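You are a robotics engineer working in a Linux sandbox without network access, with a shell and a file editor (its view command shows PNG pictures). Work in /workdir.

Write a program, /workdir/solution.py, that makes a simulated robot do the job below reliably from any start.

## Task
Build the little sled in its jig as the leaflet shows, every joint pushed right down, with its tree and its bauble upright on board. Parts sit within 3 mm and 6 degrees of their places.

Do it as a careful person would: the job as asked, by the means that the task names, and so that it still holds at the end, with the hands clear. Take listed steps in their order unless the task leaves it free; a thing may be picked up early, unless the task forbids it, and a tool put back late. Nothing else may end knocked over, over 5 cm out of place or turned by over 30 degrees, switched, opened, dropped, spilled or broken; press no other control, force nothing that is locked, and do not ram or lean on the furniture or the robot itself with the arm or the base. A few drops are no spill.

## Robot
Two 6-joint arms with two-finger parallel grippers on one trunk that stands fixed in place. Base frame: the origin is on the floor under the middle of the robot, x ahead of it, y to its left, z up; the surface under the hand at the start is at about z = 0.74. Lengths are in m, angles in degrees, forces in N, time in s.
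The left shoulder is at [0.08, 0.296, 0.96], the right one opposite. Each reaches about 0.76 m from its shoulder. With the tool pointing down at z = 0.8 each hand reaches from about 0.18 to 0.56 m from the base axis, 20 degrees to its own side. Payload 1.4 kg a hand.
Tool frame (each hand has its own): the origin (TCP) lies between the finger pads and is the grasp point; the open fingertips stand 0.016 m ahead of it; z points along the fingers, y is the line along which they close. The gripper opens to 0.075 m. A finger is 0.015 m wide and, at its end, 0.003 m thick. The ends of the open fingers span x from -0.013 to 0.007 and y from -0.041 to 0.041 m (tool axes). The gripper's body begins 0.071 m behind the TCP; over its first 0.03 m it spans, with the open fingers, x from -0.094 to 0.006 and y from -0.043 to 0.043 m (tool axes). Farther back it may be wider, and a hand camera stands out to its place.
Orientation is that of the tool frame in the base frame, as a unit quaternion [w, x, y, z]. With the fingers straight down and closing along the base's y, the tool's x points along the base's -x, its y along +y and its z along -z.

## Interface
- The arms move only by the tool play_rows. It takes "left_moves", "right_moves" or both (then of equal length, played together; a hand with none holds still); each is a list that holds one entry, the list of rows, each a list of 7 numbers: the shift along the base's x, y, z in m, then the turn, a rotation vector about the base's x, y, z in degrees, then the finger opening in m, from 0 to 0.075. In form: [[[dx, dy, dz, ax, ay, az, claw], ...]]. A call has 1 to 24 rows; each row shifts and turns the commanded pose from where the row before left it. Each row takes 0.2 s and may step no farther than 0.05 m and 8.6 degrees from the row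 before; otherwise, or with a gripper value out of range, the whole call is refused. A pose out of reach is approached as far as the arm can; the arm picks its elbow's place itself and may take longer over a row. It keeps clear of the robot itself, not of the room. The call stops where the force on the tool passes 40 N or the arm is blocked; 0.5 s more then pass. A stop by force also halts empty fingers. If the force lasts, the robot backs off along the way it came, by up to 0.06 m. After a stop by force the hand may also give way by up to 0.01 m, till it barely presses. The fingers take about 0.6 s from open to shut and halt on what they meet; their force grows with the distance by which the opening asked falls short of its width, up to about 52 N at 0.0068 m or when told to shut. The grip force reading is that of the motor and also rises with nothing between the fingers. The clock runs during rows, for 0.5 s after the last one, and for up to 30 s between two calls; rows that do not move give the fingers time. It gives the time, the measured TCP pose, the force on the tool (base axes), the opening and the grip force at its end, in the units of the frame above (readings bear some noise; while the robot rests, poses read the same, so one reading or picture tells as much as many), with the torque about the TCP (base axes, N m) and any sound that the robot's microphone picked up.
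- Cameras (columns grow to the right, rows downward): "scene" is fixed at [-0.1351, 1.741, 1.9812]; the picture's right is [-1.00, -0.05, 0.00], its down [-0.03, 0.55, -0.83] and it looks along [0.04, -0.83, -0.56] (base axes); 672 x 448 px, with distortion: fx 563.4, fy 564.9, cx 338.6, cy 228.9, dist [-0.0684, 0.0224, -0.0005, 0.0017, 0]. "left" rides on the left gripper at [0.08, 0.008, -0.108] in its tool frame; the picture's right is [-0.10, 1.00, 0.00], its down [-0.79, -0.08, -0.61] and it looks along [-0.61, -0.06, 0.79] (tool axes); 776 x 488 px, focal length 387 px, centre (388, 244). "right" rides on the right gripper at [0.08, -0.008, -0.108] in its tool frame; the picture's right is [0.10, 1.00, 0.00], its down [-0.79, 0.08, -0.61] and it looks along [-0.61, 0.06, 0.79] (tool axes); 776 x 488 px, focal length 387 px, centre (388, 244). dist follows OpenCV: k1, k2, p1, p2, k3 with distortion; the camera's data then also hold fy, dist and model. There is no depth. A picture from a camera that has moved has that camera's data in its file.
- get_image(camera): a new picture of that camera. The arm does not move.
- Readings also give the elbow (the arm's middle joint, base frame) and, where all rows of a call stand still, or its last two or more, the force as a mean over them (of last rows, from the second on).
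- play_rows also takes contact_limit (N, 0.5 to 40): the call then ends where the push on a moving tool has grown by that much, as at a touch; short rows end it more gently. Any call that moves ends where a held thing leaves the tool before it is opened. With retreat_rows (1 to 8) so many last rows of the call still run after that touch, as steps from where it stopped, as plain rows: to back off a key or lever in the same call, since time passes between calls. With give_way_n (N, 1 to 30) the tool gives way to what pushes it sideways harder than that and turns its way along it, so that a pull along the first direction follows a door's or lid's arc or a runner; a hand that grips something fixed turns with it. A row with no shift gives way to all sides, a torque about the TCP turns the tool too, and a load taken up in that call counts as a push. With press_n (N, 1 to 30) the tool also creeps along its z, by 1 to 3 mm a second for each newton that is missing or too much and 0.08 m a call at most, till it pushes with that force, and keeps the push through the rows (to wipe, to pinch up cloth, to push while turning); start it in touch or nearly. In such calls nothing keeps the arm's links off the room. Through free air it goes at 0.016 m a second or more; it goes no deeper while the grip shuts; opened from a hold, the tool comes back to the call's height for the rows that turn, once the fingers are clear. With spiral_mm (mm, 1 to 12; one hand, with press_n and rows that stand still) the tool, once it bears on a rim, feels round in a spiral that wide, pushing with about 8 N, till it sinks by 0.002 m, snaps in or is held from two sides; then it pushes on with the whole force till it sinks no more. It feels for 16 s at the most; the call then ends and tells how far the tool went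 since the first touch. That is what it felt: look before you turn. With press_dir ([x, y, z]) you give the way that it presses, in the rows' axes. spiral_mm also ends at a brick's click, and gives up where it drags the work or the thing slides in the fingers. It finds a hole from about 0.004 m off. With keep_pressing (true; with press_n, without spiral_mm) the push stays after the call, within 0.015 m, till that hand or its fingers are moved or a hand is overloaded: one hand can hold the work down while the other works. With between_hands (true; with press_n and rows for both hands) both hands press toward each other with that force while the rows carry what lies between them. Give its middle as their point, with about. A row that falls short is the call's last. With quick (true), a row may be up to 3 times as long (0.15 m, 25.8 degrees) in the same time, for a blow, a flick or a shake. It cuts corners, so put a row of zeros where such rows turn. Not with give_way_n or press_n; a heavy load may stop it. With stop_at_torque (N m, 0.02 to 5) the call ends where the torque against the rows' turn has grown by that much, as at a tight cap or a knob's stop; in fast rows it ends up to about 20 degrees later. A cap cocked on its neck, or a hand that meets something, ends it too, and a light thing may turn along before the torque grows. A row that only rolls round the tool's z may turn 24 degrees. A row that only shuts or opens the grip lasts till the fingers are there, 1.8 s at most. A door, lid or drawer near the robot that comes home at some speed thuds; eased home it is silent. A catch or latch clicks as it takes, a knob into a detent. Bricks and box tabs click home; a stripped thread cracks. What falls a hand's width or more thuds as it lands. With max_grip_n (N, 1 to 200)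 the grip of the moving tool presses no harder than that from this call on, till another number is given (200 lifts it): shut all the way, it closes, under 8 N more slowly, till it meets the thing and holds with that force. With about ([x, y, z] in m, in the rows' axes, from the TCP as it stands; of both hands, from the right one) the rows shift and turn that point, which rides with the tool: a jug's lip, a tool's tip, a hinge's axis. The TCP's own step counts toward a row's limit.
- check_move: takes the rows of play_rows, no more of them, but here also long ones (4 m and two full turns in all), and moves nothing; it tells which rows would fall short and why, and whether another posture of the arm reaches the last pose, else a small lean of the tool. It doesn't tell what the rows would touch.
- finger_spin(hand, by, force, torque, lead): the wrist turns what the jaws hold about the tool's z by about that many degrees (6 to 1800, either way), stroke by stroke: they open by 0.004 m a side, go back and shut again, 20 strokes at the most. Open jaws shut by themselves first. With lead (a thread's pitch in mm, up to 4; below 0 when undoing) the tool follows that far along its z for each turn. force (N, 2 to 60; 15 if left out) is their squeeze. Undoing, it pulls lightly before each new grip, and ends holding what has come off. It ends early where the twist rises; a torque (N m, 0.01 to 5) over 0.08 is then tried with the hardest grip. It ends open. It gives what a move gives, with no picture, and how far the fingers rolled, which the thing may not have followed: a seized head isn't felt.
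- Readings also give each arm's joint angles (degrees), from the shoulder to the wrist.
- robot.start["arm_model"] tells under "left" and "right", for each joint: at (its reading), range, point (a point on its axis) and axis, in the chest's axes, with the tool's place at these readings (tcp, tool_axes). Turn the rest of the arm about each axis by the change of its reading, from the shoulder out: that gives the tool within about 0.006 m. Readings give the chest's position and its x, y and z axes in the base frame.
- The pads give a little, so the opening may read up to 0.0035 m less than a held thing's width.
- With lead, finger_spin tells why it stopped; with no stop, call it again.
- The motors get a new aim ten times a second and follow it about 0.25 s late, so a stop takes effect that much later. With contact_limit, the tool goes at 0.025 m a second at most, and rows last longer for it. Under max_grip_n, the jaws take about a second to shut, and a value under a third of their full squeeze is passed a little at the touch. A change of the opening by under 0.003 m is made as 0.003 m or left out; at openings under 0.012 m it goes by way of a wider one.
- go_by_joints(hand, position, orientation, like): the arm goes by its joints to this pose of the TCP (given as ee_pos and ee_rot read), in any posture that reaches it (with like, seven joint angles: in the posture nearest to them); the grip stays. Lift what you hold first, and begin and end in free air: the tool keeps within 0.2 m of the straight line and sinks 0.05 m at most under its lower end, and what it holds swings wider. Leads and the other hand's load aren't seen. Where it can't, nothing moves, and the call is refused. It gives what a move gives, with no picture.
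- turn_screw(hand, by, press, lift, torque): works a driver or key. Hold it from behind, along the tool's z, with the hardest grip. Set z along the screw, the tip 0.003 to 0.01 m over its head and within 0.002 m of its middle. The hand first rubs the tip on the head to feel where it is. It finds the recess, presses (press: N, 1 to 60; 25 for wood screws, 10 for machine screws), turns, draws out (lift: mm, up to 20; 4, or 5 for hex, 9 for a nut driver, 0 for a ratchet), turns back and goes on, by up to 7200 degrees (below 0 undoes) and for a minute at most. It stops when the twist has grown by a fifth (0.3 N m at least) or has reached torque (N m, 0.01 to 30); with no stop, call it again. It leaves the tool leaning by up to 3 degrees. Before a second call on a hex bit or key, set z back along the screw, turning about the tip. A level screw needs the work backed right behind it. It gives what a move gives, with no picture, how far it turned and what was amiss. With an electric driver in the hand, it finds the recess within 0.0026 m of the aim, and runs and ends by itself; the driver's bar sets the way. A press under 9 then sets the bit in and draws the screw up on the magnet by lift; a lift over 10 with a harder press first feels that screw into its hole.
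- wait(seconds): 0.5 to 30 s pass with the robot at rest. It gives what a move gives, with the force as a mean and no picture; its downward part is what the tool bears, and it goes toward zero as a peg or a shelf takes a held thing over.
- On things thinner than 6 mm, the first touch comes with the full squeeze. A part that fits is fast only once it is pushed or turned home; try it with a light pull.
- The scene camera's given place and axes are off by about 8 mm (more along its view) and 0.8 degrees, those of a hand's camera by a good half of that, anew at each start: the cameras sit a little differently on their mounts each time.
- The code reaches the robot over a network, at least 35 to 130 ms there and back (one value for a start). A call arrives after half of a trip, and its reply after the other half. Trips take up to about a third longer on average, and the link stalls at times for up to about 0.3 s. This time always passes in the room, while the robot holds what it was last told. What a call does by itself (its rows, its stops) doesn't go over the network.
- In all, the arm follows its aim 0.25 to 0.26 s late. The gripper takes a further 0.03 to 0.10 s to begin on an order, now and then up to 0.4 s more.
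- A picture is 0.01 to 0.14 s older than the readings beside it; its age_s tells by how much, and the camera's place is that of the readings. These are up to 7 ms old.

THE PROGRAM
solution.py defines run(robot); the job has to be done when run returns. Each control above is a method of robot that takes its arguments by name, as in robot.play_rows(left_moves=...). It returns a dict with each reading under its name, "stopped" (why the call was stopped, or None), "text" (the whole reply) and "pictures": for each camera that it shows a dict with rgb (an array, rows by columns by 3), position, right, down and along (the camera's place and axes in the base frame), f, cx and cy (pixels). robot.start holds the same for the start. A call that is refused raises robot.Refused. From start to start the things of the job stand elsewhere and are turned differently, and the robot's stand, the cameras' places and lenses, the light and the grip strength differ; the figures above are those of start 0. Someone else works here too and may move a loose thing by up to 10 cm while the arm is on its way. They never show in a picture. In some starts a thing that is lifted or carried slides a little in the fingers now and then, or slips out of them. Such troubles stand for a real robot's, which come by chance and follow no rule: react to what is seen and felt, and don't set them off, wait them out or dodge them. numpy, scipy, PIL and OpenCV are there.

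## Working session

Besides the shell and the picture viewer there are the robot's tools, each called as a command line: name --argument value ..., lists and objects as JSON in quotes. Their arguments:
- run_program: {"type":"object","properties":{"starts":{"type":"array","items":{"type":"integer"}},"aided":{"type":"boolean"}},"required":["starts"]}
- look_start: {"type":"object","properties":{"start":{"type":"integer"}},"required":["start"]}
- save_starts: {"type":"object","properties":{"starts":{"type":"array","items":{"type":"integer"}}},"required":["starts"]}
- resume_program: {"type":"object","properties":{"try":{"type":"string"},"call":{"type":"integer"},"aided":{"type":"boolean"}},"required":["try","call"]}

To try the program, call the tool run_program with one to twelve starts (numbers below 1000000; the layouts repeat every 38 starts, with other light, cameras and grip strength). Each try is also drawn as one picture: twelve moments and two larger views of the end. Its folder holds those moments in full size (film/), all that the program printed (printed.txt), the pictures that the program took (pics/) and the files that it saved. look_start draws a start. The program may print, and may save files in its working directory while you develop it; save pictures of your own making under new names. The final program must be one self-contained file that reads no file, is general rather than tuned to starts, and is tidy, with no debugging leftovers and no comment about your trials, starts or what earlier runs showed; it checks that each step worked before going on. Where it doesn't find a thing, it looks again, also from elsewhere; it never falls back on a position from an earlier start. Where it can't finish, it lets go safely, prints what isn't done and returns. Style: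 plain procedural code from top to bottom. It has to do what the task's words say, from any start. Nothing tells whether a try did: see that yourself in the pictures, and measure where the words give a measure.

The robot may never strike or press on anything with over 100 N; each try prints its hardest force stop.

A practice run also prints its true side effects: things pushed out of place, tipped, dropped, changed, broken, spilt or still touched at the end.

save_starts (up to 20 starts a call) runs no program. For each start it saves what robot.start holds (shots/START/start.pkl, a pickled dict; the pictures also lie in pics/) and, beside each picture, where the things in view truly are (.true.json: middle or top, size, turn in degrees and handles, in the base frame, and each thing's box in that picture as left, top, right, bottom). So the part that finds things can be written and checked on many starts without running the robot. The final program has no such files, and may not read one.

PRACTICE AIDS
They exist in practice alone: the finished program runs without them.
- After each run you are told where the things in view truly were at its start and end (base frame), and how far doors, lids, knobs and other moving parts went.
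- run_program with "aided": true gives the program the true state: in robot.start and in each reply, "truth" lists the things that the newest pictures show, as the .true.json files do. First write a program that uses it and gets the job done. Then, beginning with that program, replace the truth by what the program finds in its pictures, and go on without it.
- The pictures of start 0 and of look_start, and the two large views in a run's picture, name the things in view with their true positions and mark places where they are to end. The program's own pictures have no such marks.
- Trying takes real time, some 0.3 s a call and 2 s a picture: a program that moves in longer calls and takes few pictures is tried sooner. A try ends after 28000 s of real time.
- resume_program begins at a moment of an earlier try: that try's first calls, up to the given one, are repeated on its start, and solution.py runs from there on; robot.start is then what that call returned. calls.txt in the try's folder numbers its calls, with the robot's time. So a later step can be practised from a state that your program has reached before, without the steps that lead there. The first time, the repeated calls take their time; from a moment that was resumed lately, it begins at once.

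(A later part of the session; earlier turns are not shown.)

```bash
cd /workdir && cat src/p8_hands.py src/p9_job.py
```

```text
# ---------------------------------------------------------------- watching the work

STILL, LOOSE, IN_HAND = spread(0.7, 0.4, 0.3, 0.2), spread(5, 4, 1, 1.5), np.array([2 * MM, 0.4 * MM, 2 * MM, 1, 3, 1])
ON_SLED = spread(1.2, 0.8)


def observe(hands, point, doubts={}, stages=NEAR, strained=None):
    """Takes new pictures and fits the things around a point; those in doubts may be off by so much.
    A strained arm bends unseen by its motors, so its pose is taken from the pictures and nothing is learnt."""
    views = [look(hand) for hand in hands]
    for view in views:
        view["prior"] = view["prior"] + np.diag(spread(1.5, 0.4) ** 2) * (view["hand"] == strained)
    names = [name for name, thing in THINGS.items() if name != "leaflet" and
             (name in doubts or distance_to(thing["shape"], place_of(name), point[None], 0.2)[0] < 0.13)]
    for name in names:
        THINGS[name]["sd"] = doubts.get(name, FIXED if name == "jig" else ON_SLED if name in STATE["built"] else STILL)
    result = fit(views, names, stages)
    count = sum(n for name, (_, n) in result.items() if not THINGS[name]["hand"])
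    if sum(share * n for name, (share, n) in result.items() if not THINGS[name]["hand"]) > 0.55 * count > 15:
        for view in views:
            if view["hand"] == strained:
                ARMS[strained]["T"] = view["T"]
            else:
                learn(view)
    if "bauble" in doubts:
        thing, T = THINGS["bauble"], capped(place_of("bauble"), views, 30)
        thing.update({"in_hand": inv(ARMS[thing["hand"]]["T"]) @ T} if thing["hand"] else {"T": T})
    STATE["latest"] = views
    return result


def watch(hand, point, poses):
    """Puts the other hand where it sees a point across this hand's line of sight, out of the way of its poses."""
    other = other_than(hand)
    busy = np.concatenate([arm_balls(hand, posture_for(hand, T)) for T in poses])
    busy[:, 3] += 0.05
    natural = heading(point - apply(STATE["base"], SHOULDERS[other]))
    bearing = natural + 0.6 * ((heading(poses[0][:, 1]) - natural + 90) % 180 - 90)
    camera = ARMS[other]["T"] @ ARMS[other]["camera"]
    seen = apply(inv(camera), point)
    if 0.2 < seen[2] < 0.42 and abs(seen[0]) < 0.45 * seen[2] and -0.5 < seen[1] / seen[2] < -0.12 \
            and abs(heading(point - camera[:3, 3]) - bearing) < 22 and ball_gap(arm_balls(other), busy) > ARM_GAP:
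        return HANDS
    for T in islice(viewpoints(other, point, bearing, 33, busy), 3):
        if travel(other, T, False):
            return HANDS
    if ball_gap(arm_balls(other), busy) < ARM_GAP:
        travel(other, parking_pose(other), False)
    return (hand,)


# ---------------------------------------------------------------- taking and setting down

SQUEEZE = {"tree": 15, "bauble": 12}


def lifted(hand, T, way, height):
    """T moved along a way by so much, or by as much as the arm can reach."""
    poses = np.array([shifted(T, way * h) for h in np.linspace(height, 0, 12)])
    return poses[np.argmax(rough_joints(hand, poses)[1] > 2)]


def holding(hand):
    arm = ARMS[hand]
    return arm["width"] > 0.5 * arm["pinch"] and arm["squeeze"] > 2


def take_hold(hand, name):
    """Enters that the fingers have shut on a thing, which centres it between them."""
    arm, thing, pinch = ARMS[hand], THINGS[name], ARMS[hand]["grasp"]
    miss = twist_of(inv(arm["T"]) @ thing["T"] @ pinch)
    thing.update(hand=hand, in_hand=twist(miss * (1, 0, 1, 0, 1, 0)) @ inv(pinch))
    arm["holds"] = name


def let_go(hand):
    """Takes the load off the arm, opens the fingers and draws them out."""
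    arm = ARMS[hand]
    relax(hand)
    if arm["holds"]:
        THINGS[arm["holds"]].update(T=place_of(arm["holds"]), hand=None)
    arm["holds"] = None
    play(hand, [], claw=arm["width"] + CLAW_ROOM, rest=4, max_grip_n=200)
    start, way = arm["T"], way_out(arm["T"])
    settle(hand, lifted(hand, start, way, 0.006), tries=1)
    glide(hand, lifted(hand, start, way, HOVER), stride=0.012)


def pick(name, move):
    """Takes a thing with the planned grasp and lifts it. Returns what went wrong, if anything did."""
    hand, thing = move["hand"], THINGS[name]
    arm, thing["T"] = ARMS[hand], move["from"]
    arm.update(grasp=move["grasp"], pinch=move["width"])
    grip = lambda out: lifted(hand, thing["T"] @ move["grasp"], way_out(thing["T"] @ move["grasp"]), out)
    play(hand, [], claw=move["width"] + CLAW_ROOM, rest=1)
    if not travel(hand, grip(HOVER)):
        return "no way"
    for i, out in enumerate((0.02, 0, 0, 0)):
        share, count = observe([hand], thing["T"][:3, 3], {name: LOOSE if out else spread(1.5, 1.5, 0.7, 0.7)},
                               WIDE if out else NEAR)[name]
        note("pick", name, "%.2f/%d" % (share, count), mm(gap(move["from"], thing["T"])), mm(gap(grip(0), arm["T"])))
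        if out and (share < GOOD.get(thing["kind"], 0.65) - 0.1 or not alike(thing["kind"], thing["T"], move["from"], 0.012)):
            return "moved"
        if norm(gap(arm["T"], grip(0))[:3]) < MM:
            break
        steps = (0.02, 0.01, 0) if i == 1 else (out,)
        if any(settle(hand, grip(step), MM if step else 0.6 * MM) for step in steps):
            break
    if norm(gap(arm["T"], grip(0))[:3]) > 3 * MM:
        let_go(hand)
        return "blocked"
    play(hand, [], claw=0, rest=7, max_grip_n=SQUEEZE.get(thing["kind"], 200))
    note("width", arm["width"], arm["squeeze"])
    if not -6 * MM < arm["width"] - move["width"] < 3 * MM:
        let_go(hand)
        return "missed"
    take_hold(hand, name)
    start = arm["T"]
    settle(hand, shifted(start, UP * 0.008), tries=1)
    glide(hand, lifted(hand, start, UP, HOVER), stride=0.012)
    return None if holding(hand) else "dropped"


def touch_down(hand, grip):
    """Lowers the grip toward its goal in small steps till something holds it up."""
    arm = ARMS[hand]
    for _ in range(20):
        target = max(arm["T"][2, 3] - grip[2, 3] - 3 * MM, -1.5 * MM)
        stopped = settle(hand, shifted(grip, UP * target), 0.7 * MM, 2)
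        if stopped or arm["T"][2, 3] - grip[2, 3] - target > 1.3 * MM or target < -MM:
            break
    note("down", mm(gap(grip, arm["T"])))


def bear(hand, grip, point, load, rock=np.zeros(3), stir=0.0):
    """Bears on a point with a load (N) while the grip, above its goal, rocks once about that point
    (a rotation vector) and the load's level part goes round a circle."""
    offset, aims = UP * (ARMS[hand]["T"][2, 3] - grip[2, 3]), []
    for x, y in (arc(0, 0, 1, 45, 360, 8) if stir else []) + [(0, 0)]:
        T = pose(point + offset, turn(*(rock * y + UP * 0.7 * norm(rock) * x))) @ pose(-point) @ grip
        aims.append(loaded_aim(hand, T, load + stir * np.array([y, x, 0]), point + offset))
    return play(hand, aims, rest=1, stride=0.03 if stir else 0.012)


def steered(hand, grip, load, force):
    """The next load: so much downward, and sideways what brings the grip back over its goal."""
    side = load[:2] + 0.12 * (grip[:2, 3] - ARMS[hand]["T"][:2, 3]) / MM
    return np.r_[side.clip(-0.8 - 0.15 * force, 0.8 + 0.15 * force), -force]


def ease_off(hand, grip, point, load):
    offset = UP * (ARMS[hand]["T"][2, 3] - grip[2, 3])
    play(hand, [loaded_aim(hand, shifted(grip, offset), load * share, point + offset) for share in (0.5, 0.05)], stride=0.012)


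# How a part goes in: the height (mm) at which it may first touch and that under which it has found its way,
# the force with which it may feel for that and the most that takes it home, and how it is rocked.
FITS = {"runner": (8, 5.5, 4, 7, 0.6 * Y), "bearer": (20, 18, 4, 24, 1.2 * X), "backrest": (20, 18, 4, 24, 1.2 * X),
        "wide slat": (10, 8.3, 4, 20, 1.0 * Y), "narrow slat": (10, 8.3, 4, 20, 1.0 * Y), "tow bar": (15, 11, 3, 8, 1.2 * X),
        "tree": (11, 8.5, 3, 8, 1.5 * Y), "bauble": (6, 4, 1.5, 1.5, 0 * Y)}
FLEX = 0.1


def insert(hand, hands, name, goal, square):
    """Sets the held part into its joints at the goal and rocks it home, drawing the work square on the way.
    Returns the height (mm) at which it stopped."""
    arm, thing = ARMS[hand], THINGS[name]
    _, found, feel, drive, rock = FITS[thing["kind"]]
    side, force, needed, stalls, height, miss = np.zeros(2), 1.5, 0, 0, np.inf, None
    doubts = {name: IN_HAND / 3, **{n: spread(1, 1.5, 0.5) for n in STATE["built"]}}
    touch_down(hand, goal @ inv(thing["in_hand"]))
    for _ in range(40):
        place = square if height < DRAW_IN[thing["kind"]] else goal
        grip, point, load = place @ inv(thing["in_hand"]), apply(place, JOINT_LEVEL[thing["kind"]]), np.r_[side, -force]
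        stopped = bear(hand, grip, point, load, rock * (0.3 if height < 1 else ROCKING), 0.25 + 0.15 * stalls * (found < height < np.inf))
        observe(hands, point, doubts, strained=hand)
        joint = (apply(place_of(name), JOINT_LEVEL[thing["kind"]]) - point) / MM
        before, height, drift, miss = height, joint[2], joint[:2] - (joint[:2] if miss is None else miss), joint[:2]
        note("  F", load, joint, mm(gap(place, place_of(name)))[3:], *[mm(gap(drawn_place(n), THINGS[n]["T"]))[[0, 2, 3]] for n in STATE["built"]][-3:], stopped or "")
        side = (side - (0.06 + 0.03 * force) * (miss + drift)).clip(-1 - 0.25 * force, 1 + 0.25 * force)
        if before - height > 0.8:
            needed, stalls = force, 0
            continue
        limit = feel if height > found else drive if height > 0.8 else min(drive, needed + 4)
        stalls += 1
        if stopped or force >= limit and stalls > (5 if height > found else 2):
            break
        force = min(1.1 * force + 1, limit)
    ease_off(hand, grip, point, load)
    return height


ROCKING = 1
DRAW_IN = {"runner": 4, "bearer": 14, "backrest": 14, "wide slat": 6, "narrow slat": 6, "tow bar": 8, "tree": 6, "bauble": 2}
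JOINT_LEVEL = {"runner": (0.03, 0, 0), "bearer": UP * 0.01, "backrest": UP * 0.01, "wide slat": UP * 0, "narrow slat": UP * 0,
               "tow bar": UP * 0, "tree": UP * 0, "bauble": UP * 0}


def put(name, move, goal_now):
    """Carries the held thing over its place, measures it there and sets it in. Returns what went wrong."""
    hand, thing = move["hand"], THINGS[name]
    arm, entry = ARMS[hand], FITS[thing["kind"]][0] * MM if move["final"] else 2 * MM
    grip = lambda height: lifted(hand, goal_now() @ inv(thing["in_hand"]), UP, height)
    if not travel(hand, grip(entry + 0.02)):
        return "no way"
    point = apply(goal_now(), middle_of(thing["kind"]))
    hands = watch(hand, point, [grip(0), grip(HOVER)])
    for i in range(5):
        before = thing["in_hand"]
        share, count = observe(hands, point, {name: IN_HAND / (1 + i)}, NEAR if i else WIDE)[name]
        miss = gap(shifted(goal_now(), UP * (entry + 2.5 * MM)), place_of(name))
        note("over", name, "%.2f/%d" % (share, count), "slid", mm(gap(before, thing["in_hand"])), "miss", mm(miss))
        if not holding(hand):
            return "dropped"
        if i and norm(miss[:2]) < 0.6 * MM:
            break
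        settle(hand, grip(entry + 2.5 * MM))
    keep(name + " over")
    if move["final"]:
        insert(hand, hands, name, goal_now(), at(0.8 * (thing["kind"] == "runner")) @ move["to"])
        observe(hands, point, {name: IN_HAND})
        note("in", mm(gap(move["to"], place_of(name))))
        keep(name + " in")
    else:
        touch_down(hand, grip(0))
    let_go(hand)
    observe(hands, point, {name: spread(2, 2)})
    return None


def pressing_pose(point):
    """The hand and the pose with which shut fingertips best press on a point."""
    options = []
    for hand, yaw, lean in product(HANDS, range(-120, 121, 30), (5, 15, 25, 35, 45)):
        R = STATE["base"][:3, :3] @ turn(z=yaw) @ turn(y=-lean) @ DOWNWARD
        T = pose(point - R @ (0.005, 0, 0.016), R)
        margin = rough_joints(hand, np.array([T, shifted(T, UP * 0.025)]))[1].min()
        if margin > 3 and clearance(moved_balls(shifted(T, UP * 4 * MM), gripper_balls(0))) > MM:
            options.append((8 / margin + (lean / 25) ** 2 + abs(yaw) / 200, hand, T))
    return min(options, key=lambda option: option[0], default=(0, None, None))[1:]


def press(name, spot, force):
    """Presses on a spot of a built part with the fingertips."""
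    point = lambda: apply(THINGS[name]["T"], spot)
    hand, T = pressing_pose(point())
    if not hand:
        return
    tip, load = T[:3, 3] - point(), np.zeros(3)
    grip = lambda: pose(point() + tip, T[:3, :3])
    play(hand, [], claw=0, rest=1, max_grip_n=20)
    hands = watch(hand, point(), [T, shifted(T, UP * HOVER)])
    if not travel(hand, lifted(hand, T, UP, 0.025)):
        return
    for height in (8 * MM, 3 * MM):
        observe(hands, point())
        settle(hand, shifted(grip(), UP * height))
    settle(hand, shifted(grip(), -UP * MM), tries=2)
    for step in np.arange(2, force + 1, 2):
        load = steered(hand, grip(), load, step)
        stopped = bear(hand, grip(), point(), load)
        note("  P", load, mm(gap(grip(), ARMS[hand]["T"]))[:3], stopped or "")
        if stopped or norm(gap(grip(), ARMS[hand]["T"])[:2]) > 7 * MM:
            break
    ease_off(hand, grip(), point(), load)
    glide(hand, lifted(hand, grip(), UP, HOVER), stride=0.012)

# ---------------------------------------------------------------- the job

STEPS = [("runner", at(0, -GAUGE, 8)), ("runner", at(0, GAUGE, 8)), ("bearer", at(POST, 0, 38)), ("bearer", at(-POST, 0, 38)),
         ("wide slat", at(0, 0, 60)), ("narrow slat", at(0, -PEG, 60)), ("narrow slat", at(0, PEG, 60)),
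         ("backrest", at(BACK_POST, 0, 38)), ("tow bar", at(FORK, 0, 64)), ("tree", at(TREE_HOLE, 0, 55)),
         ("bauble", at(BAUBLE_HOLE, 0, 86))]
CARRIED_BY = {"bearer": ("runner", Y * GAUGE), "backrest": ("runner", Y * GAUGE), "tow bar": ("runner", Y * GAUGE),
              "wide slat": ("bearer", X * POST), "narrow slat": ("bearer", X * POST),
              "tree": ("wide slat", X * 10), "bauble": ("wide slat", X * 10)}


def nearest_twin(kind, T, other):
    poses = twins(kind, T)
    return poses[np.argmax(np.einsum("nij,ij->n", poses[:, :3, :3], other[:3, :3]))]


def drift_of(kind, place):
    """How the joints for a part stand off their drawn places, as a level move of the world."""
    if kind not in CARRIED_BY:
        return at(-2.5)
    carrier, half = CARRIED_BY[kind]
    joints, moved = place[:3, 3] + UP * 0.01 + np.array([half, -half]) * MM, []
    for joint in joints:
        name = min((n for n in STATE["built"] if THINGS[n]["kind"] == carrier), key=lambda n: norm(STATE["built"][n][:3, 3] - joint))
        drawn = nearest_twin(carrier, STATE["built"][name], THINGS[name]["T"])
        moved.append(apply(THINGS[name]["T"] @ inv(drawn), joint))
    R = turn(z=np.clip(heading(moved[0] - moved[1]) - heading(half), -0.7, 0.7))
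    return pose((np.mean(moved, 0) - R @ joints.mean(0)) * (1, 1, 0) + X * MM * (kind in ("bearer", "backrest")), R)


def drawn_place(name):
    return nearest_twin(THINGS[name]["kind"], STATE["built"][name], THINGS[name]["T"])


# The spots of a built part on which it is pressed down.
SPOTS = {"runner": [(-20, 0, 12), (71, 0, 12)], "bearer": [(0, -29, 22), (0, 29, 22)], "backrest": [(0, -22, 77.5), (0, 22, 77.5)],
         "wide slat": [(-40, 0, 6), (40, 0, 6)], "narrow slat": [(-38, 0, 6), (38, 0, 6)],
         "tow bar": [(0, -25, 6.6), (0, 25, 6.6)]}


def inspect():
    """Measures the sled. Returns the spots with how far they stand proud, the proudest first."""
    middle = np.array([0, 0, 0.05])
    result = observe(HANDS, middle, {name: spread(1.5, 2) for name in STATE["built"]}, WIDE[1:])
    proud = []
    for order, (name, place) in enumerate(STATE["built"].items()):
        for spot in np.reshape(SPOTS.get(THINGS[name]["kind"], []), (-1, 3)) * MM:
            spot = apply(inv(drawn_place(name)) @ place, spot)
            proud.append(((apply(THINGS[name]["T"], spot) - apply(drawn_place(name), spot))[2], name, spot))
    note("sled", *["%s%s(%s|%.1f)" % (n[0], n[-1], " ".join("%.1f" % x for x in mm(gap(drawn_place(n), THINGS[n]["T"]))), result[n][0]) for n in STATE["built"]])
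    return sorted(proud, key=lambda entry: -entry[0])


def press_down():
    """Presses on the sled till every joint is right down. Returns the part that will not go down, if one won't."""
    for force in (10, 12, 14, 16, 18, 20, None):
        height, name, spot = inspect()[0]
        if height < 1.1 * MM:
            return None
        if force:
            note("press", name, spot / MM, height / MM)
            press(name, spot, force)
    return name


def do_step(kind, place):
    name = min((n for n in names_of(kind) if n not in STATE["built"]), key=lambda n: norm(THINGS[n]["T"][:3, 3] - place[:3, 3]))
    for attempt in range(4):
        goals = [(place, 0)] + [(place @ pose(R=turn(y=a)), 2 - 0.7 * a) for a in (-4, -8, -12, -16) if kind == "backrest"]
        move = plan_move(name, goals, 0)
        note(name, "plan", move and (move["hand"], move["final"], "%.1f" % move["cost"], "%.0f" % (move["width"] / MM)), move and mm(twist_of(move["to"] @ move["grasp"] @ pose(R=DOWNWARD))))
        if not move:
            return False
        trouble = pick(name, move) or put(name, move, lambda: (drift_of(kind, place) if move["final"] else at()) @ move["to"])
        if trouble:
            note("TROUBLE", trouble)
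            return False
        if move["final"]:
            STATE["built"][name] = place
            stuck = inspect()[0][0] > 2 * MM
            keep(name + " end")
            return not stuck
    return False
```

```bash
cd /workdir && cat src/p1_shapes.py | sed -n 1,200p
```

```text
"""Builds the little sled in its jig, in the order of the leaflet.

The hand cameras do all the measuring: the edges of known shapes are fitted to their pictures,
which places the hands, the loose parts and the part in the fingers relative to the jig.
World frame: the origin is on the table under the sled's deck, x to the sled's rear, z up.
Lengths are in metres (shapes are drawn in millimetres), angles in degrees.
"""
import re
from itertools import islice, product

import cv2
import numpy as np
from scipy.linalg import block_diag
from scipy.optimize import least_squares
from scipy.spatial import cKDTree
from scipy.spatial.distance import cdist
from scipy.spatial.transform import Rotation

MM = 0.001
UP = np.array([0.0, 0.0, 1.0])


# ---------------------------------------------------------------- poses

def turn(x=0.0, y=0.0, z=0.0):
    """Rotation matrix for a rotation vector in degrees."""
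    return Rotation.from_rotvec([x, y, z], degrees=True).as_matrix()


def turn_of(R):
    return Rotation.from_matrix(R).as_rotvec(degrees=True)


def pose(p=(0, 0, 0), R=np.eye(3)):
    T = np.eye(4)
    T[:3, :3], T[:3, 3] = R, p
    return T


def at(x=0.0, y=0.0, z=0.0, yaw=0.0):
    """Level pose from millimetres and degrees."""
    return pose(np.array([x, y, z]) * MM, turn(z=yaw))


def inv(T):
    return np.linalg.inv(T)


def apply(T, points):
    return np.asarray(points) @ T[:3, :3].T + T[:3, 3]


def twist(v):
    """Pose for a small shift (m) and turn (degrees)."""
    return pose(v[:3], turn(*v[3:]))


def twist_of(T):
    return np.r_[T[:3, 3], turn_of(T[:3, :3])]


def shifted(T, shift):
    return pose(T[:3, 3] + shift, T[:3, :3])


def gap(A, B):
    """Shift and turn, in the outer axes, that take pose A to pose B."""
    return np.r_[B[:3, 3] - A[:3, 3], turn_of(B[:3, :3] @ A[:3, :3].T)]


def between(A, B, share):
    d = gap(A, B) * share
    return pose(A[:3, 3] + d[:3], turn(*d[3:]) @ A[:3, :3])


def norm(v):
    return np.linalg.norm(v, axis=-1)


def unit(v):
    return v / (norm(v)[..., None] + 1e-12)


def heading(v):
    return np.degrees(np.arctan2(v[1], v[0]))


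def spread(shift, angle, lift=None, tilt=None):
    """Standard deviations of a pose, from millimetres and degrees."""
    lift, tilt = shift if lift is None else lift, angle if tilt is None else tilt
    return np.array([shift * MM, shift * MM, lift * MM, tilt, tilt, angle]) + 1e-7


# ---------------------------------------------------------------- shapes
# A shape holds points on its edges, each with the edge's direction, the normals and finishes of
# its two faces and its kind, and a list of solids for occlusion and clearance.

BOARD, BOARD_SIDE, PLY, BURNT, RED, BLUE, YARN, GOLD, BLACK, PAPER = range(10)
TONE = np.array([0.7, 0.4, 0.55, 0.25, 0.55, 0.2, 0.55, 0.55, 0.2, 0.9])
RIDGE, GROOVE, SMOOTH = range(3)
AXES = {"z": np.eye(3), "y": turn(x=90), "x": np.array([[0.0, 0, 1], [1, 0, 0], [0, 1, 0]])}
CELLS_PER_MM = 4


def arc(x, y, radius, start, end, count, radius_y=None):
    a = np.radians(np.linspace(start, end, count))
    return list(zip(x + radius * np.cos(a), y + (radius_y or radius) * np.sin(a)))


def disc(x, y, radius):
    return arc(x, y, radius, 0, 345, 24)


def rectangle(x, y, length, width, radius=0):
    corners = ((1, 1, 0), (-1, 1, 90), (-1, -1, 180), (1, -1, 270))
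    return [point for sx, sy, a in corners
            for point in arc(x + sx * (length / 2 - radius), y + sy * (width / 2 - radius), radius, a, a + 90,
                             5 if radius else 1)]


def edge_rows(start, end, normal_a, normal_b, kind, finish_a, finish_b, step=2.0):
    start, end = np.array(start, float), np.array(end, float)
    count = int(norm(end - start) / step + 0.7)
    return [[*(start + (i + 0.5) / count * (end - start)), *unit(end - start), *normal_a, *normal_b,
             kind, finish_a, finish_b] for i in range(count)]


def make_shape(rows, solids=(), axis="z"):
    rows, A = np.array(rows).reshape(-1, 15), AXES[axis]
    return {"point": rows[:, :3] @ A.T * MM, "along": rows[:, 3:6] @ A.T, "a": rows[:, 6:9] @ A.T,
            "b": rows[:, 9:12] @ A.T, "kind": rows[:, 12].astype(int), "finish": rows[:, 13:].astype(int),
            "solids": list(solids)}


def solid(rings, low, high, axis="z"):
    """An extruded outline with holes, as a map of the signed distance to that outline."""
    rings = [np.array(ring, float) for ring in rings]
    corner, far = rings[0].min(0) - 1, rings[0].max(0) + 1
    mask = np.zeros(((far - corner)[::-1] * CELLS_PER_MM + 2).astype(int), np.uint8)
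    cv2.fillPoly(mask, [np.round((ring - corner) * CELLS_PER_MM * 16).astype(np.int32) for ring in rings], 1, shift=4)
    depth = cv2.distanceTransform(1 - mask, cv2.DIST_L2, 5) - cv2.distanceTransform(mask, cv2.DIST_L2, 5)
    return {"T": pose(R=AXES[axis]), "low": np.r_[corner, low] * MM, "high": np.r_[far, high] * MM,
            "depth": depth * (MM / CELLS_PER_MM)}


def prism(outline, low, high, axis, face, side, holes=(), ends=(0, 1), walls=True, filled=True):
    rows = []
    for index, ring in enumerate([outline, *holes]):
        P = np.array(ring, float)
        if (cv2.contourArea(P.astype(np.float32), True) > 0) == (index > 0):
            P = P[::-1]
        Q = np.roll(P, -1, 0)
        along = np.c_[unit(Q - P), np.zeros(len(P))]
        out = np.cross(along, UP)
        for i in range(len(P)):
            for end in ends:
                z = (low, high)[end]
                rows += edge_rows([*P[i], z], [*Q[i], z], UP * (2 * end - 1), out[i], RIDGE, face, side)
            if walls:
                kind = SMOOTH if along[i] @ along[i - 1] > 0.85 else RIDGE if out[i - 1] @ along[i] < 0 else GROOVE
                rows += edge_rows([*P[i], low], [*P[i], high], out[i - 1], out[i], kind, side, side)
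    return make_shape(rows, [solid([outline, *holes], low, high, axis)] if filled else [], axis)


def cone(low, high, radius_low, radius_high, finish, ends=(0, 1), slices=1):
    rows, ring = [], np.c_[arc(0, 0, 1, 0, 350, 36), np.zeros(36)]
    out = unit(unit(ring + np.roll(ring, -1, 0)) + UP * (radius_low - radius_high) / (high - low))
    rims = ring * radius_low + UP * low, ring * radius_high + UP * high
    for i in range(36):
        rows += edge_rows(rims[0][i], rims[1][i], out[i - 1], out[i], SMOOTH, finish, finish)
        for end in ends:
            rows += edge_rows(rims[end][i], rims[end][(i + 1) % 36], UP * (2 * end - 1), out[i], RIDGE, finish, finish,
                              step=1.5)
    z = np.linspace(low, high, slices + 1)
    radii = np.interp((z[1:] + z[:-1]) / 2, (low, high), (radius_low, radius_high))
    return make_shape(rows, [solid([disc(0, 0, r)], z[i], z[i + 1]) for i, r in enumerate(radii)])


def joined(*shapes):
    shape = {key: np.concatenate([s[key] for s in shapes]) for key in shapes[0] if key != "solids"}
    return {**shape, "solids": [body for s in shapes for body in s["solids"]]}


def board(outline, height, holes=()):
    return joined(prism(outline, 0, height, "z", BOARD, BOARD_SIDE, holes, ends=(1,), walls=False),
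                  prism(outline, 0, height, "z", BOARD_SIDE, PLY, ends=(0,), walls=False, filled=False))


def notch(middle, mouth, bottom):
    lip = mouth + 2.1 * np.sign(bottom - mouth)
    return [(middle + 6.2, mouth), (middle + 4.15, lip), (middle + 4.15, bottom),
            (middle - 4.15, bottom), (middle - 4.15, lip), (middle - 6.2, mouth)]


POST, BACK_POST, FORK, GAUGE, PEG = 52.5, 89.5, -115.5, 40.0, 42.0
TREE_HOLE, BAUBLE_HOLE, BALL = -28.0, 20.0, 22.5
FEET = [(55, 0), *notch(GAUGE, 0, 10), *notch(-GAUGE, 0, 10), (-55, 0)]


def runner_shape():
```

```bash
cd /workdir && cat dev/aid.py exp/lib.py exp/e8.py exp/e18.py exp/e21.py
```

```text
# ================= development aids (not in the final program)
import pickle, time
LOG = []
np.set_printoptions(suppress=True, linewidth=170)
def mm(v): v=np.array(v,float); return np.r_[v[:3]*1000, v[3:]].round(2)
class Rec:
    def __init__(s, r): s.r = r; s.start = r.start; s.Refused = r.Refused; s.n = 0; s.truth = {}; LOG.append(dict(call='start', r={k: v for k, v in r.start.items() if k != 'pictures'}))
    def __getattr__(s, name):
        f = getattr(s.r, name)
        def g(**kw):
            r = f(**kw); s.n += 1
            LOG.append(dict(call=name, kw=kw, n=s.n, r={k: v for k, v in r.items() if k != 'pictures'}))
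            if 'truth' in r: s.last_truth = r['truth']
            return r
        return g
def dump(): pickle.dump(LOG, open('log.pkl', 'wb')); open('notes.txt', 'w').write('\n'.join(NOTES) + '\n')
NOTES = []
def note(*a):
    f = lambda x: '[' + ' '.join('%.1f' % v for v in x) + ']' if isinstance(x, np.ndarray) else '%.3g' % x if isinstance(x, float) else str(x)
    NOTES.append('%d ' % getattr(STATE.get('robot'), 'n', 0) + ' '.join(map(f, a)))
KIND = {'sled runner': ('runner', (-12.9, 0, 33.6)), 'cross bearer': ('bearer', (0, 0, 16)), 'backrest': ('backrest', (0, 0, 40)), 'narrow slat': ('narrow slat', (0, 0, 3)),
        'wide slat': ('wide slat', (0, 0, 3)), 'tow bar': ('tow bar', (0, 0, 0)), 'small bauble': ('bauble', (0, 0, 9.5)), 'mini yarn tree': ('tree', (0, 0, 37.5)), 'slotted rack': ('rack', (0, 0, 5.5))}
def truth_poses(truth):
    out = []
    for t in (truth['things'] if isinstance(truth, dict) else truth):
        if t['name'] in KIND:
            kind, c = KIND[t['name']]
            out.append((kind, pose(t['centre'], turn(z=t['yaw'] + 90)) @ at(*-np.array(c, float)), t))
    return out
def aided_world(robot):
    P = truth_poses(robot.start['truth'])
    back = [T for k, T, t in P if k == 'backrest'][0]
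    J = back @ at(-52.9, -261, -4)
    STATE['base'] = inv(J)
    take_readings(robot.start)
    add_thing('jig', 'jig', np.eye(4), spread(0, 0))
    count = {}
    for k, T, t in P:
        count[k] = count.get(k, 0) + 1
        name = k + (' %d' % count[k] if k in ('runner', 'bearer', 'narrow slat') else '')
        add_thing(name, k, STATE['base'] @ T, spread(3, 1, 0.5, 0.5))
def overlay(view, name=None, names=None, crop=None, zoom=1):
    im = np.ascontiguousarray(np.clip(view['rgb'][..., ::-1] * 1.25, 0, 255).astype('u1'))
    im = cv2.resize(im, None, fx=zoom, fy=zoom, interpolation=cv2.INTER_CUBIC)
    C = inv(camera_of(view))
    scene = {n: (t['shape'], C @ place_of(n)) for n, t in THINGS.items()}
    for n in (names or scene):
        P, _, _ = visible_edges(view, *scene[n], [scene[m] for m in scene if m != n])
        for u, v in (pixels(view, P) + .5) * zoom: im[int(v), int(u)] = (0, 255, 0) if not THINGS[n]['hand'] else (255, 255, 0)
    P, _, _ = visible_edges(view, finger_shape(view['width']), inv(ARMS[view['hand']]['camera']), masked=False)
    for u, v in (pixels(view, P) + .5) * zoom: im[int(v), int(u)] = (0, 255, 255)
    if crop: im = im[crop[1] * zoom:crop[3] * zoom, crop[0] * zoom:crop[2] * zoom]
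    im = im[::-1, ::-1]
    if name: cv2.imwrite(name, im)
    return im
DOWN = np.diag([-1.0, 1, -1])
def tool(x, y, z, yaw=0, pitch=0, roll=0): return pose(np.array([x, y, z]) * MM, turn(z=yaw) @ turn(y=-pitch) @ turn(x=roll) @ DOWN)
def snap():
    LOG.append(dict(call='snap', arms={h: dict(a) for h, a in ARMS.items()}, base=STATE['base'], things={n: {k: v for k, v in t.items() if k != 'shape'} for n, t in THINGS.items()}, state={'built': dict(STATE.get('built', {}))}))
_look = look
def look(hand):
    snap(); v = _look(hand); LOG.append(dict(call='view', view={k: x for k, x in v.items() if k not in ('smooth', 'free', 'rgb')}, jpg=cv2.imencode('.png', v['rgb'])[1])); return v
def view_pose(h, target, az, el, dist, off=19):
    d = turn(z=az) @ turn(y=el) @ np.array([1., 0, 0])
    R = turn(z=az) @ turn(y=-(90 - el + off - 37.6)) @ DOWN
    return pose(np.array(target) * MM - d * dist * MM - R @ ARMS[h]['camera'][:3, 3], R)
def run_dir(run):
    import glob
    return sorted(glob.glob('/workdir/runs/' + ('%03d_*' % run if isinstance(run, int) else '%03d_start%d' % run)))[0]
def resume(robot, run, index=-1):
    import glob
    L = pickle.load(open(run_dir(run) + '/log.pkl', 'rb'))
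    if index > 0: L = L[:[i for i, e in enumerate(L) if e.get('n') == index + 1][0]]; index = -1
    s = [e for e in L if e['call'] == 'snap'][index]
    SHAPES.update(make_shapes()); STATE.update(robot=robot, base=s['base']); STATE.update(s.get('state', {}))
    ARMS.update({h: dict(a) for h, a in s['arms'].items()})
    for n, t in s['things'].items(): THINGS[n] = {**t, 'shape': SHAPES[t['kind']]}
    for e in L[max(i for i, e in enumerate(L) if e is s):]:
        for h in HANDS:
            for row in e.get('kw', {}).get(h + '_moves', [[]])[0]:
                A = ARMS[h]['aim']; ARMS[h]['aim'] = pose(A[:3, 3] + row[:3], turn(*row[3:6]) @ A[:3, :3]); ARMS[h]['claw'] = row[6]
    take_readings(robot.wait(seconds=0.5))
def run(robot):
    robot = Rec(robot)
    try: go(robot)
    finally: snap(); dump()

def keep(tag):
    snap()
    cv2.imwrite(tag.replace(' ', '_') + '.jpg', np.hstack([overlay(v) for v in STATE['latest']]))

def frame_state(hands, point, name, tag):
    arm = ARMS[THINGS[name]['hand'] or 'left']
    keepb = (arm['bias'].copy(), arm['covariance'].copy(), arm['T'].copy())
    arm['covariance'] = arm['covariance'] + np.diag(np.r_[[0.001 ** 2] * 3, np.zeros(24)])
    d = {n: spread(1.5, 2) for n in STATE['built']}
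    if THINGS[name]['hand']: d[name] = IN_HAND / 2
    observe(hands, point, d, WIDE[1:])
    out = []
    for n in sorted(set(STATE['built']) | {name}):
        T = place_of(n); k = THINGS[n]['kind']
        P = STATE['built'].get(n, STATE.get('place'))
        e = mm(gap(nearest_twin(k, P, T), T)).round(1); out.append('%s%s(%s)' % (n[0], n[-1], ' '.join('%.1f' % x for x in e[:6])))
    print('    ', tag, ' '.join(out))
    arm['bias'], arm['covariance'], arm['T'] = keepb

def resume_any(robot, options):
    """options: (run, start, global call). Picks the one whose last readings match."""
    r = robot.wait(seconds=0.5); best = None
    for run, start, n in options:
        L = pickle.load(open(run_dir((run, start)) + '/log.pkl', 'rb'))
        cut = [i for i, e in enumerate(L) if e.get('n') == n][0]
        while cut + 1 < len(L) and L[cut + 1]['call'] in ('view',): cut += 1
        nxt = [e for e in L[cut + 1:] if e['call'] == 'snap']
        L = L[:cut + 1]
        last = [e for e in L if 'left_ee_pos' in e.get('r', {})][-1]['r']
        d = sum(norm(np.subtract(last[h + '_ee_pos'], r[h + '_ee_pos'])) for h in HANDS)
        if best is None or d < best[0]: best = (d, L, n, (run, start), nxt)
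    d, L, n, key, nxt = best
    s = [e for e in L if e['call'] == 'snap'][-1]
    SHAPES.update(make_shapes()); STATE.update(robot=robot, base=s['base']); STATE.update(s.get('state', {}))
    ARMS.update({h: dict(a) for h, a in s['arms'].items()})
    for name, t in s['things'].items(): THINGS[name] = {**t, 'shape': SHAPES[t['kind']]}
    for e in L[max(i for i, e in enumerate(L) if e is s):]:
        for h in HANDS:
            for row in e.get('kw', {}).get(h + '_moves', [[]])[0]:
                A = ARMS[h]['aim']; ARMS[h]['aim'] = pose(A[:3, 3] + row[:3], turn(*row[3:6]) @ A[:3, :3]); ARMS[h]['claw'] = row[6]
    take_readings(r); robot.n = n + 1
    root = L[0].get('root', key); LOG[0]['root'] = root
    STATE['views'] = old_views(root)
    print('resumed', key, n, 'miss %.4f' % d)
def old_views(run, count=14):
    import glob
    L = pickle.load(open(run_dir(run) + '/log.pkl', 'rb')); out = []
    for e in [e for e in L if e['call'] == 'view'][:count]:
        v = dict(e['view']); v['rgb'] = cv2.imdecode(e['jpg'], 1); v['smooth'] = cv2.GaussianBlur(np.sqrt(v['rgb'].astype(np.float32) / 255), (0, 0), 0.7); mask_fingers(v); out.append(expect(v))
    return out
def state(tag, hands, hand, name, place, point):
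    res = observe(hands, point, {name: IN_HAND / 3, **{n: spread(1, 1.5, 0.5) for n in STATE["built"]}}, strained=hand if tag.startswith('F') else None)
    j = (apply(place_of(name), UP * 0.01) - apply(place, UP * 0.01)) / MM
    note(tag, j, mm(gap(place, place_of(name)))[3:], *[mm(gap(drawn_place(n), THINGS[n]["T"]))[[0, 1, 2, 3]] for n in STATE["built"]], '%.2f' % min(res[n][0] for n in [name, *STATE['built']]), 'ADRIFT' * ARMS[hand]['adrift'])
    return j
def go(robot):
    set_up(robot); STATE['built'] = {}; t0 = time.time()
    survey(); print('\n', time.time() - t0)
    for kind, place in STEPS:
        if not do_step(kind, place): break
        print('t', round(time.time() - t0), 'calls', robot.n)
    print('FIN')
def go(robot):
    resume_any(robot, [(31,11,94),(31,2,107),(31,3,198)])
    for kind, place in STEPS[len(STATE['built']):]:
        if not do_step(kind, place): break
    print(kind)
def go(robot):
    resume_any(robot, [(35,11,215)])
    hand='left'; name='bearer 2'; arm=ARMS[hand]; thing=THINGS[name]
    place=nearest_twin('bearer',at(POST,0,38),place_of(name)); point=apply(place,UP*0.01)
    G=lambda x,h: at(x,0,h)@place@inv(thing['in_hand'])
    hands=watch(hand,point,[G(0,0),G(0,45)]); print(hands, heading(point-(ARMS['right']['T']@ARMS['right']['camera'])[:3,3]))
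    for h in (25,22,20,18):
        settle(hand,G(-3,h),0.7*MM,6 if h>24 else 2); state('h%d'%h,hands,hand,name,place,point)
    F=1.5; ratio=np.zeros(2); last=20; tries=0
    for i in range(30):
        bear(hand,G(-2,0),point,np.r_[ratio*F,-F]); j=state('F%.1f %.2f %.2f'%(F,*ratio),hands,hand,name,place,point)
        ratio[1]=np.clip(ratio[1]-(0.25 if F<5 else 0.1)*j[1],-0.9,0.9); tries+=1
        ratio[0]=np.clip((-1.0-j[0])/max(j[2]-11,3),-0.4,0.4) if j[2]>8 else 0.05
        if j[2]<0.5: break
        if (abs(j[1])<1.2 or tries>2) and last-j[2]<1: F=min(F*1.12+0.8,22); tries=0
        last=j[2]
    keep('loaded')
    for k in range(3):
        ratio*=0.4; F*=0.6
        bear(hand,G(0,0),point,np.r_[ratio*F,-F]); j=state('F%.1f %.2f %.2f'%(F,*ratio),hands,hand,name,place,point)
    let_go(hand); STATE['built'][name]=at(POST,0,38); inspect()
    keep('end')
```

```bash
cd /workdir && sed -n 200,316p src/p1_shapes.py
```

```text
def runner_shape():
    outline = [(BACK_POST + 12.6, 0)]
    for x in (BACK_POST, POST, -POST):
        outline += [(x + 12.6, 12), (x + 12.6, 50), *notch(x, 50, 40), (x - 12.6, 50), (x - 16, 12)]
    outline += arc(-65.5, 56, 44, -99, -166.5, 8)[:-1] + arc(FORK, 56, 12.5, -55, 70, 8)
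    outline += [(FORK + 4.25, 52), (FORK - 4.25, 52)] + arc(FORK, 56, 12.5, 110, 245, 8)
    return prism(outline + arc(-65.5, 56, 56, -168, -90, 11)[1:], -4, 4, "y", PLY, BURNT)


def bearer_shape():
    pegs = [joined(prism(rectangle(0, y, 8, 8), 22, 29.5, "z", PLY, PLY, ends=()),
                   prism(rectangle(0, y, 5.5, 5.5), 29.5, 32, "z", PLY, PLY, ends=(1,), walls=False))
            for y in (-PEG, 0, PEG)]
    return joined(prism(FEET + [(-55, 22), (55, 22)], -4, 4, "x", PLY, BURNT), *pegs)


def slat_shape(width, finish, holes=()):
    holes = [rectangle(-POST, 0, 8.3, 8.3), rectangle(POST, 0, 8.3, 8.3), *holes]
    return prism(rectangle(0, 0, 155, width, 4.4), 0, 6, "z", finish, BURNT, holes)


def tow_bar_shape():
    ends = [joined(prism(disc(0, 0, 3.9), *sorted((s * 34, s * 46)), "y", PLY, PLY, ends=()),
                   prism(rectangle(0, 0, 15.8, 15.8), *sorted((s * 46, s * 58)), "y", RED, RED)) for s in (-1, 1)]
    return joined(prism(disc(0, 0, 6.6), -33.7, 33.7, "y", RED, RED), *ends)


def bauble_shape():
    """The origin is the middle of the ball; the ball's outline depends on the view and is added later."""
    shape = cone(21.5, 30, 6.3, 6.3, GOLD, ends=(1,))
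    for z in np.arange(-BALL, BALL, 5):
        shape["solids"].append(solid([disc(0, 0, np.sqrt(BALL ** 2 - (z + 2.5) ** 2) - 0.8)], z, z + 5))
    shape["solids"].append(solid([disc(0, 0, 1.5)], 30, 41))
    return {**shape, "ball": BALL * MM}


def jig_shape():
    slots = [rectangle(3.8, y, 197.2, 8.2) for y in (-GAUGE, GAUGE)]
    arrow = [(-86, 0), (-66, -17.5), (-66, -6), (-50, -6), (-50, 6), (-66, 6), (-66, 17.5)]
    return joined(board(rectangle(-3, 0, 246.1, 136.2, 5), 16, slots),
                  prism(arrow, 16, 16.1, "z", BURNT, BOARD, ends=(1,), walls=False, filled=False))


def rack_shape():
    slots = [rectangle(x, 42, 9.4, 111.8) for x in (65, -15, -85)] + [rectangle(6.5, y, 197.5, 9.4) for y in (-85, -40)]
    return board(rectangle(0, 0, 241, 211, 5), 11, slots)


def slat_rest_shape():
    rails = [prism(rectangle(x, 0, 8, 170), 4, 13, "z", BOARD, BOARD_SIDE, ends=(1,)) for x in (-39, 39)]
    return joined(board(rectangle(0, 0, 130, 170), 4), *rails)


def leaflet_shape():
    """The leaflet leans back on its stand; the origin is the middle of its foot."""
    corners, face = [(0, -210, 4), (0, 210, 4), (150, 210, 265), (150, -210, 265)], unit(np.array([-261.0, 0, 150]))
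    rows = [row for a, b in zip(corners, corners[1:] + corners[:1])
            for row in edge_rows(a, b, face, unit(np.cross(np.subtract(b, a), face)), RIDGE, PAPER, PAPER, 8)]
    return make_shape(rows, [solid([[(-2, 0), (150, 265), (190, 0)]], -210, 210, "y")])


def make_shapes():
    return {
        "leaflet": leaflet_shape(),
        "jig": jig_shape(), "rack": rack_shape(), "slat rest": slat_rest_shape(),
        "ornament rack": board(rectangle(0, 0, 58, 138, 4), 16, [disc(0, 38, 12), disc(0, -40, 4)]),
        "runner": runner_shape(), "bearer": bearer_shape(),
        "wide slat": slat_shape(32, PLY, [disc(TREE_HOLE, 0, 3.2), disc(BAUBLE_HOLE, 0, 10.3)]),
        "narrow slat": slat_shape(20, RED),
        "backrest": prism(FEET + arc(0, 49.6, 55, 180, 0, 25, 30.4), -4, 4, "x", RED, BURNT),
        "tow bar": tow_bar_shape(),
        "tree": joined(cone(0, 11, 3, 3, PLY, ends=(0,)), cone(11, 22, 10.5, 10.5, BURNT, ends=(0,)),
                       cone(22, 75, 14, 3.2, YARN, slices=6)),
        "bauble": bauble_shape(),
    }


def depth_at(body, xy):
    cell = ((xy - body["low"][:2]) * (CELLS_PER_MM / MM) + 0.5).astype(int)
    rows, columns = body["depth"].shape
    return body["depth"][cell[..., 1].clip(0, rows - 1), cell[..., 0].clip(0, columns - 1)]


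def bounds_of(shape):
    corners = np.array([body["T"][:3, :3] @ body[end] for body in shape["solids"] for end in ("low", "high")])
    return corners.min(0), corners.max(0)


def distance_to(shape, T, points, limit=0.04):
    """Signed distance from points to a shape at pose T, up to a limit."""
    result, local = np.full(len(points), limit), apply(inv(T), points)
    low, high = bounds_of(shape)
    near = np.flatnonzero(((local > low - limit) & (local < high + limit)).all(1))
    for body in shape["solids"] if len(near) else ():
        P = local[near] @ body["T"][:3, :3]
        beyond = np.maximum(body["low"] - P, P - body["high"])
        flat, outside = depth_at(body, P[:, :2]), norm(beyond[:, :2].clip(0))
        d = np.c_[np.where(outside > 0, np.hypot(flat, outside), flat), beyond[:, 2]]
        result[near] = np.minimum(result[near], norm(d.clip(0)) + d.max(1).clip(None, 0))
    return result


def hidden_by(shape, T, points):
    """Which points (camera frame) lie behind or inside a shape at pose T."""
    hidden, steps = np.zeros(len(points), bool), (np.arange(20) + 0.5) / 20
    for body in shape["solids"]:
        M = inv(T @ body["T"])
        eye, ray = M[:3, 3], points @ M[:3, :3].T + 1e-12
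        t0, t1 = (body["low"] + 0.15 * MM - eye) / ray, (body["high"] - 0.15 * MM - eye) / ray
        enter, leave = np.minimum(t0, t1).max(1).clip(0), np.maximum(t0, t1).min(1).clip(None, 0.998)
        k = np.flatnonzero((enter < leave) & ~hidden)
        if not len(k):
            continue
        t = enter[k, None] + (leave - enter)[k, None] * steps
        hidden[k] = (depth_at(body, eye[:2] + t[..., None] * ray[k, None, :2]) < -0.4 * MM).any(1)
    return hidden
```

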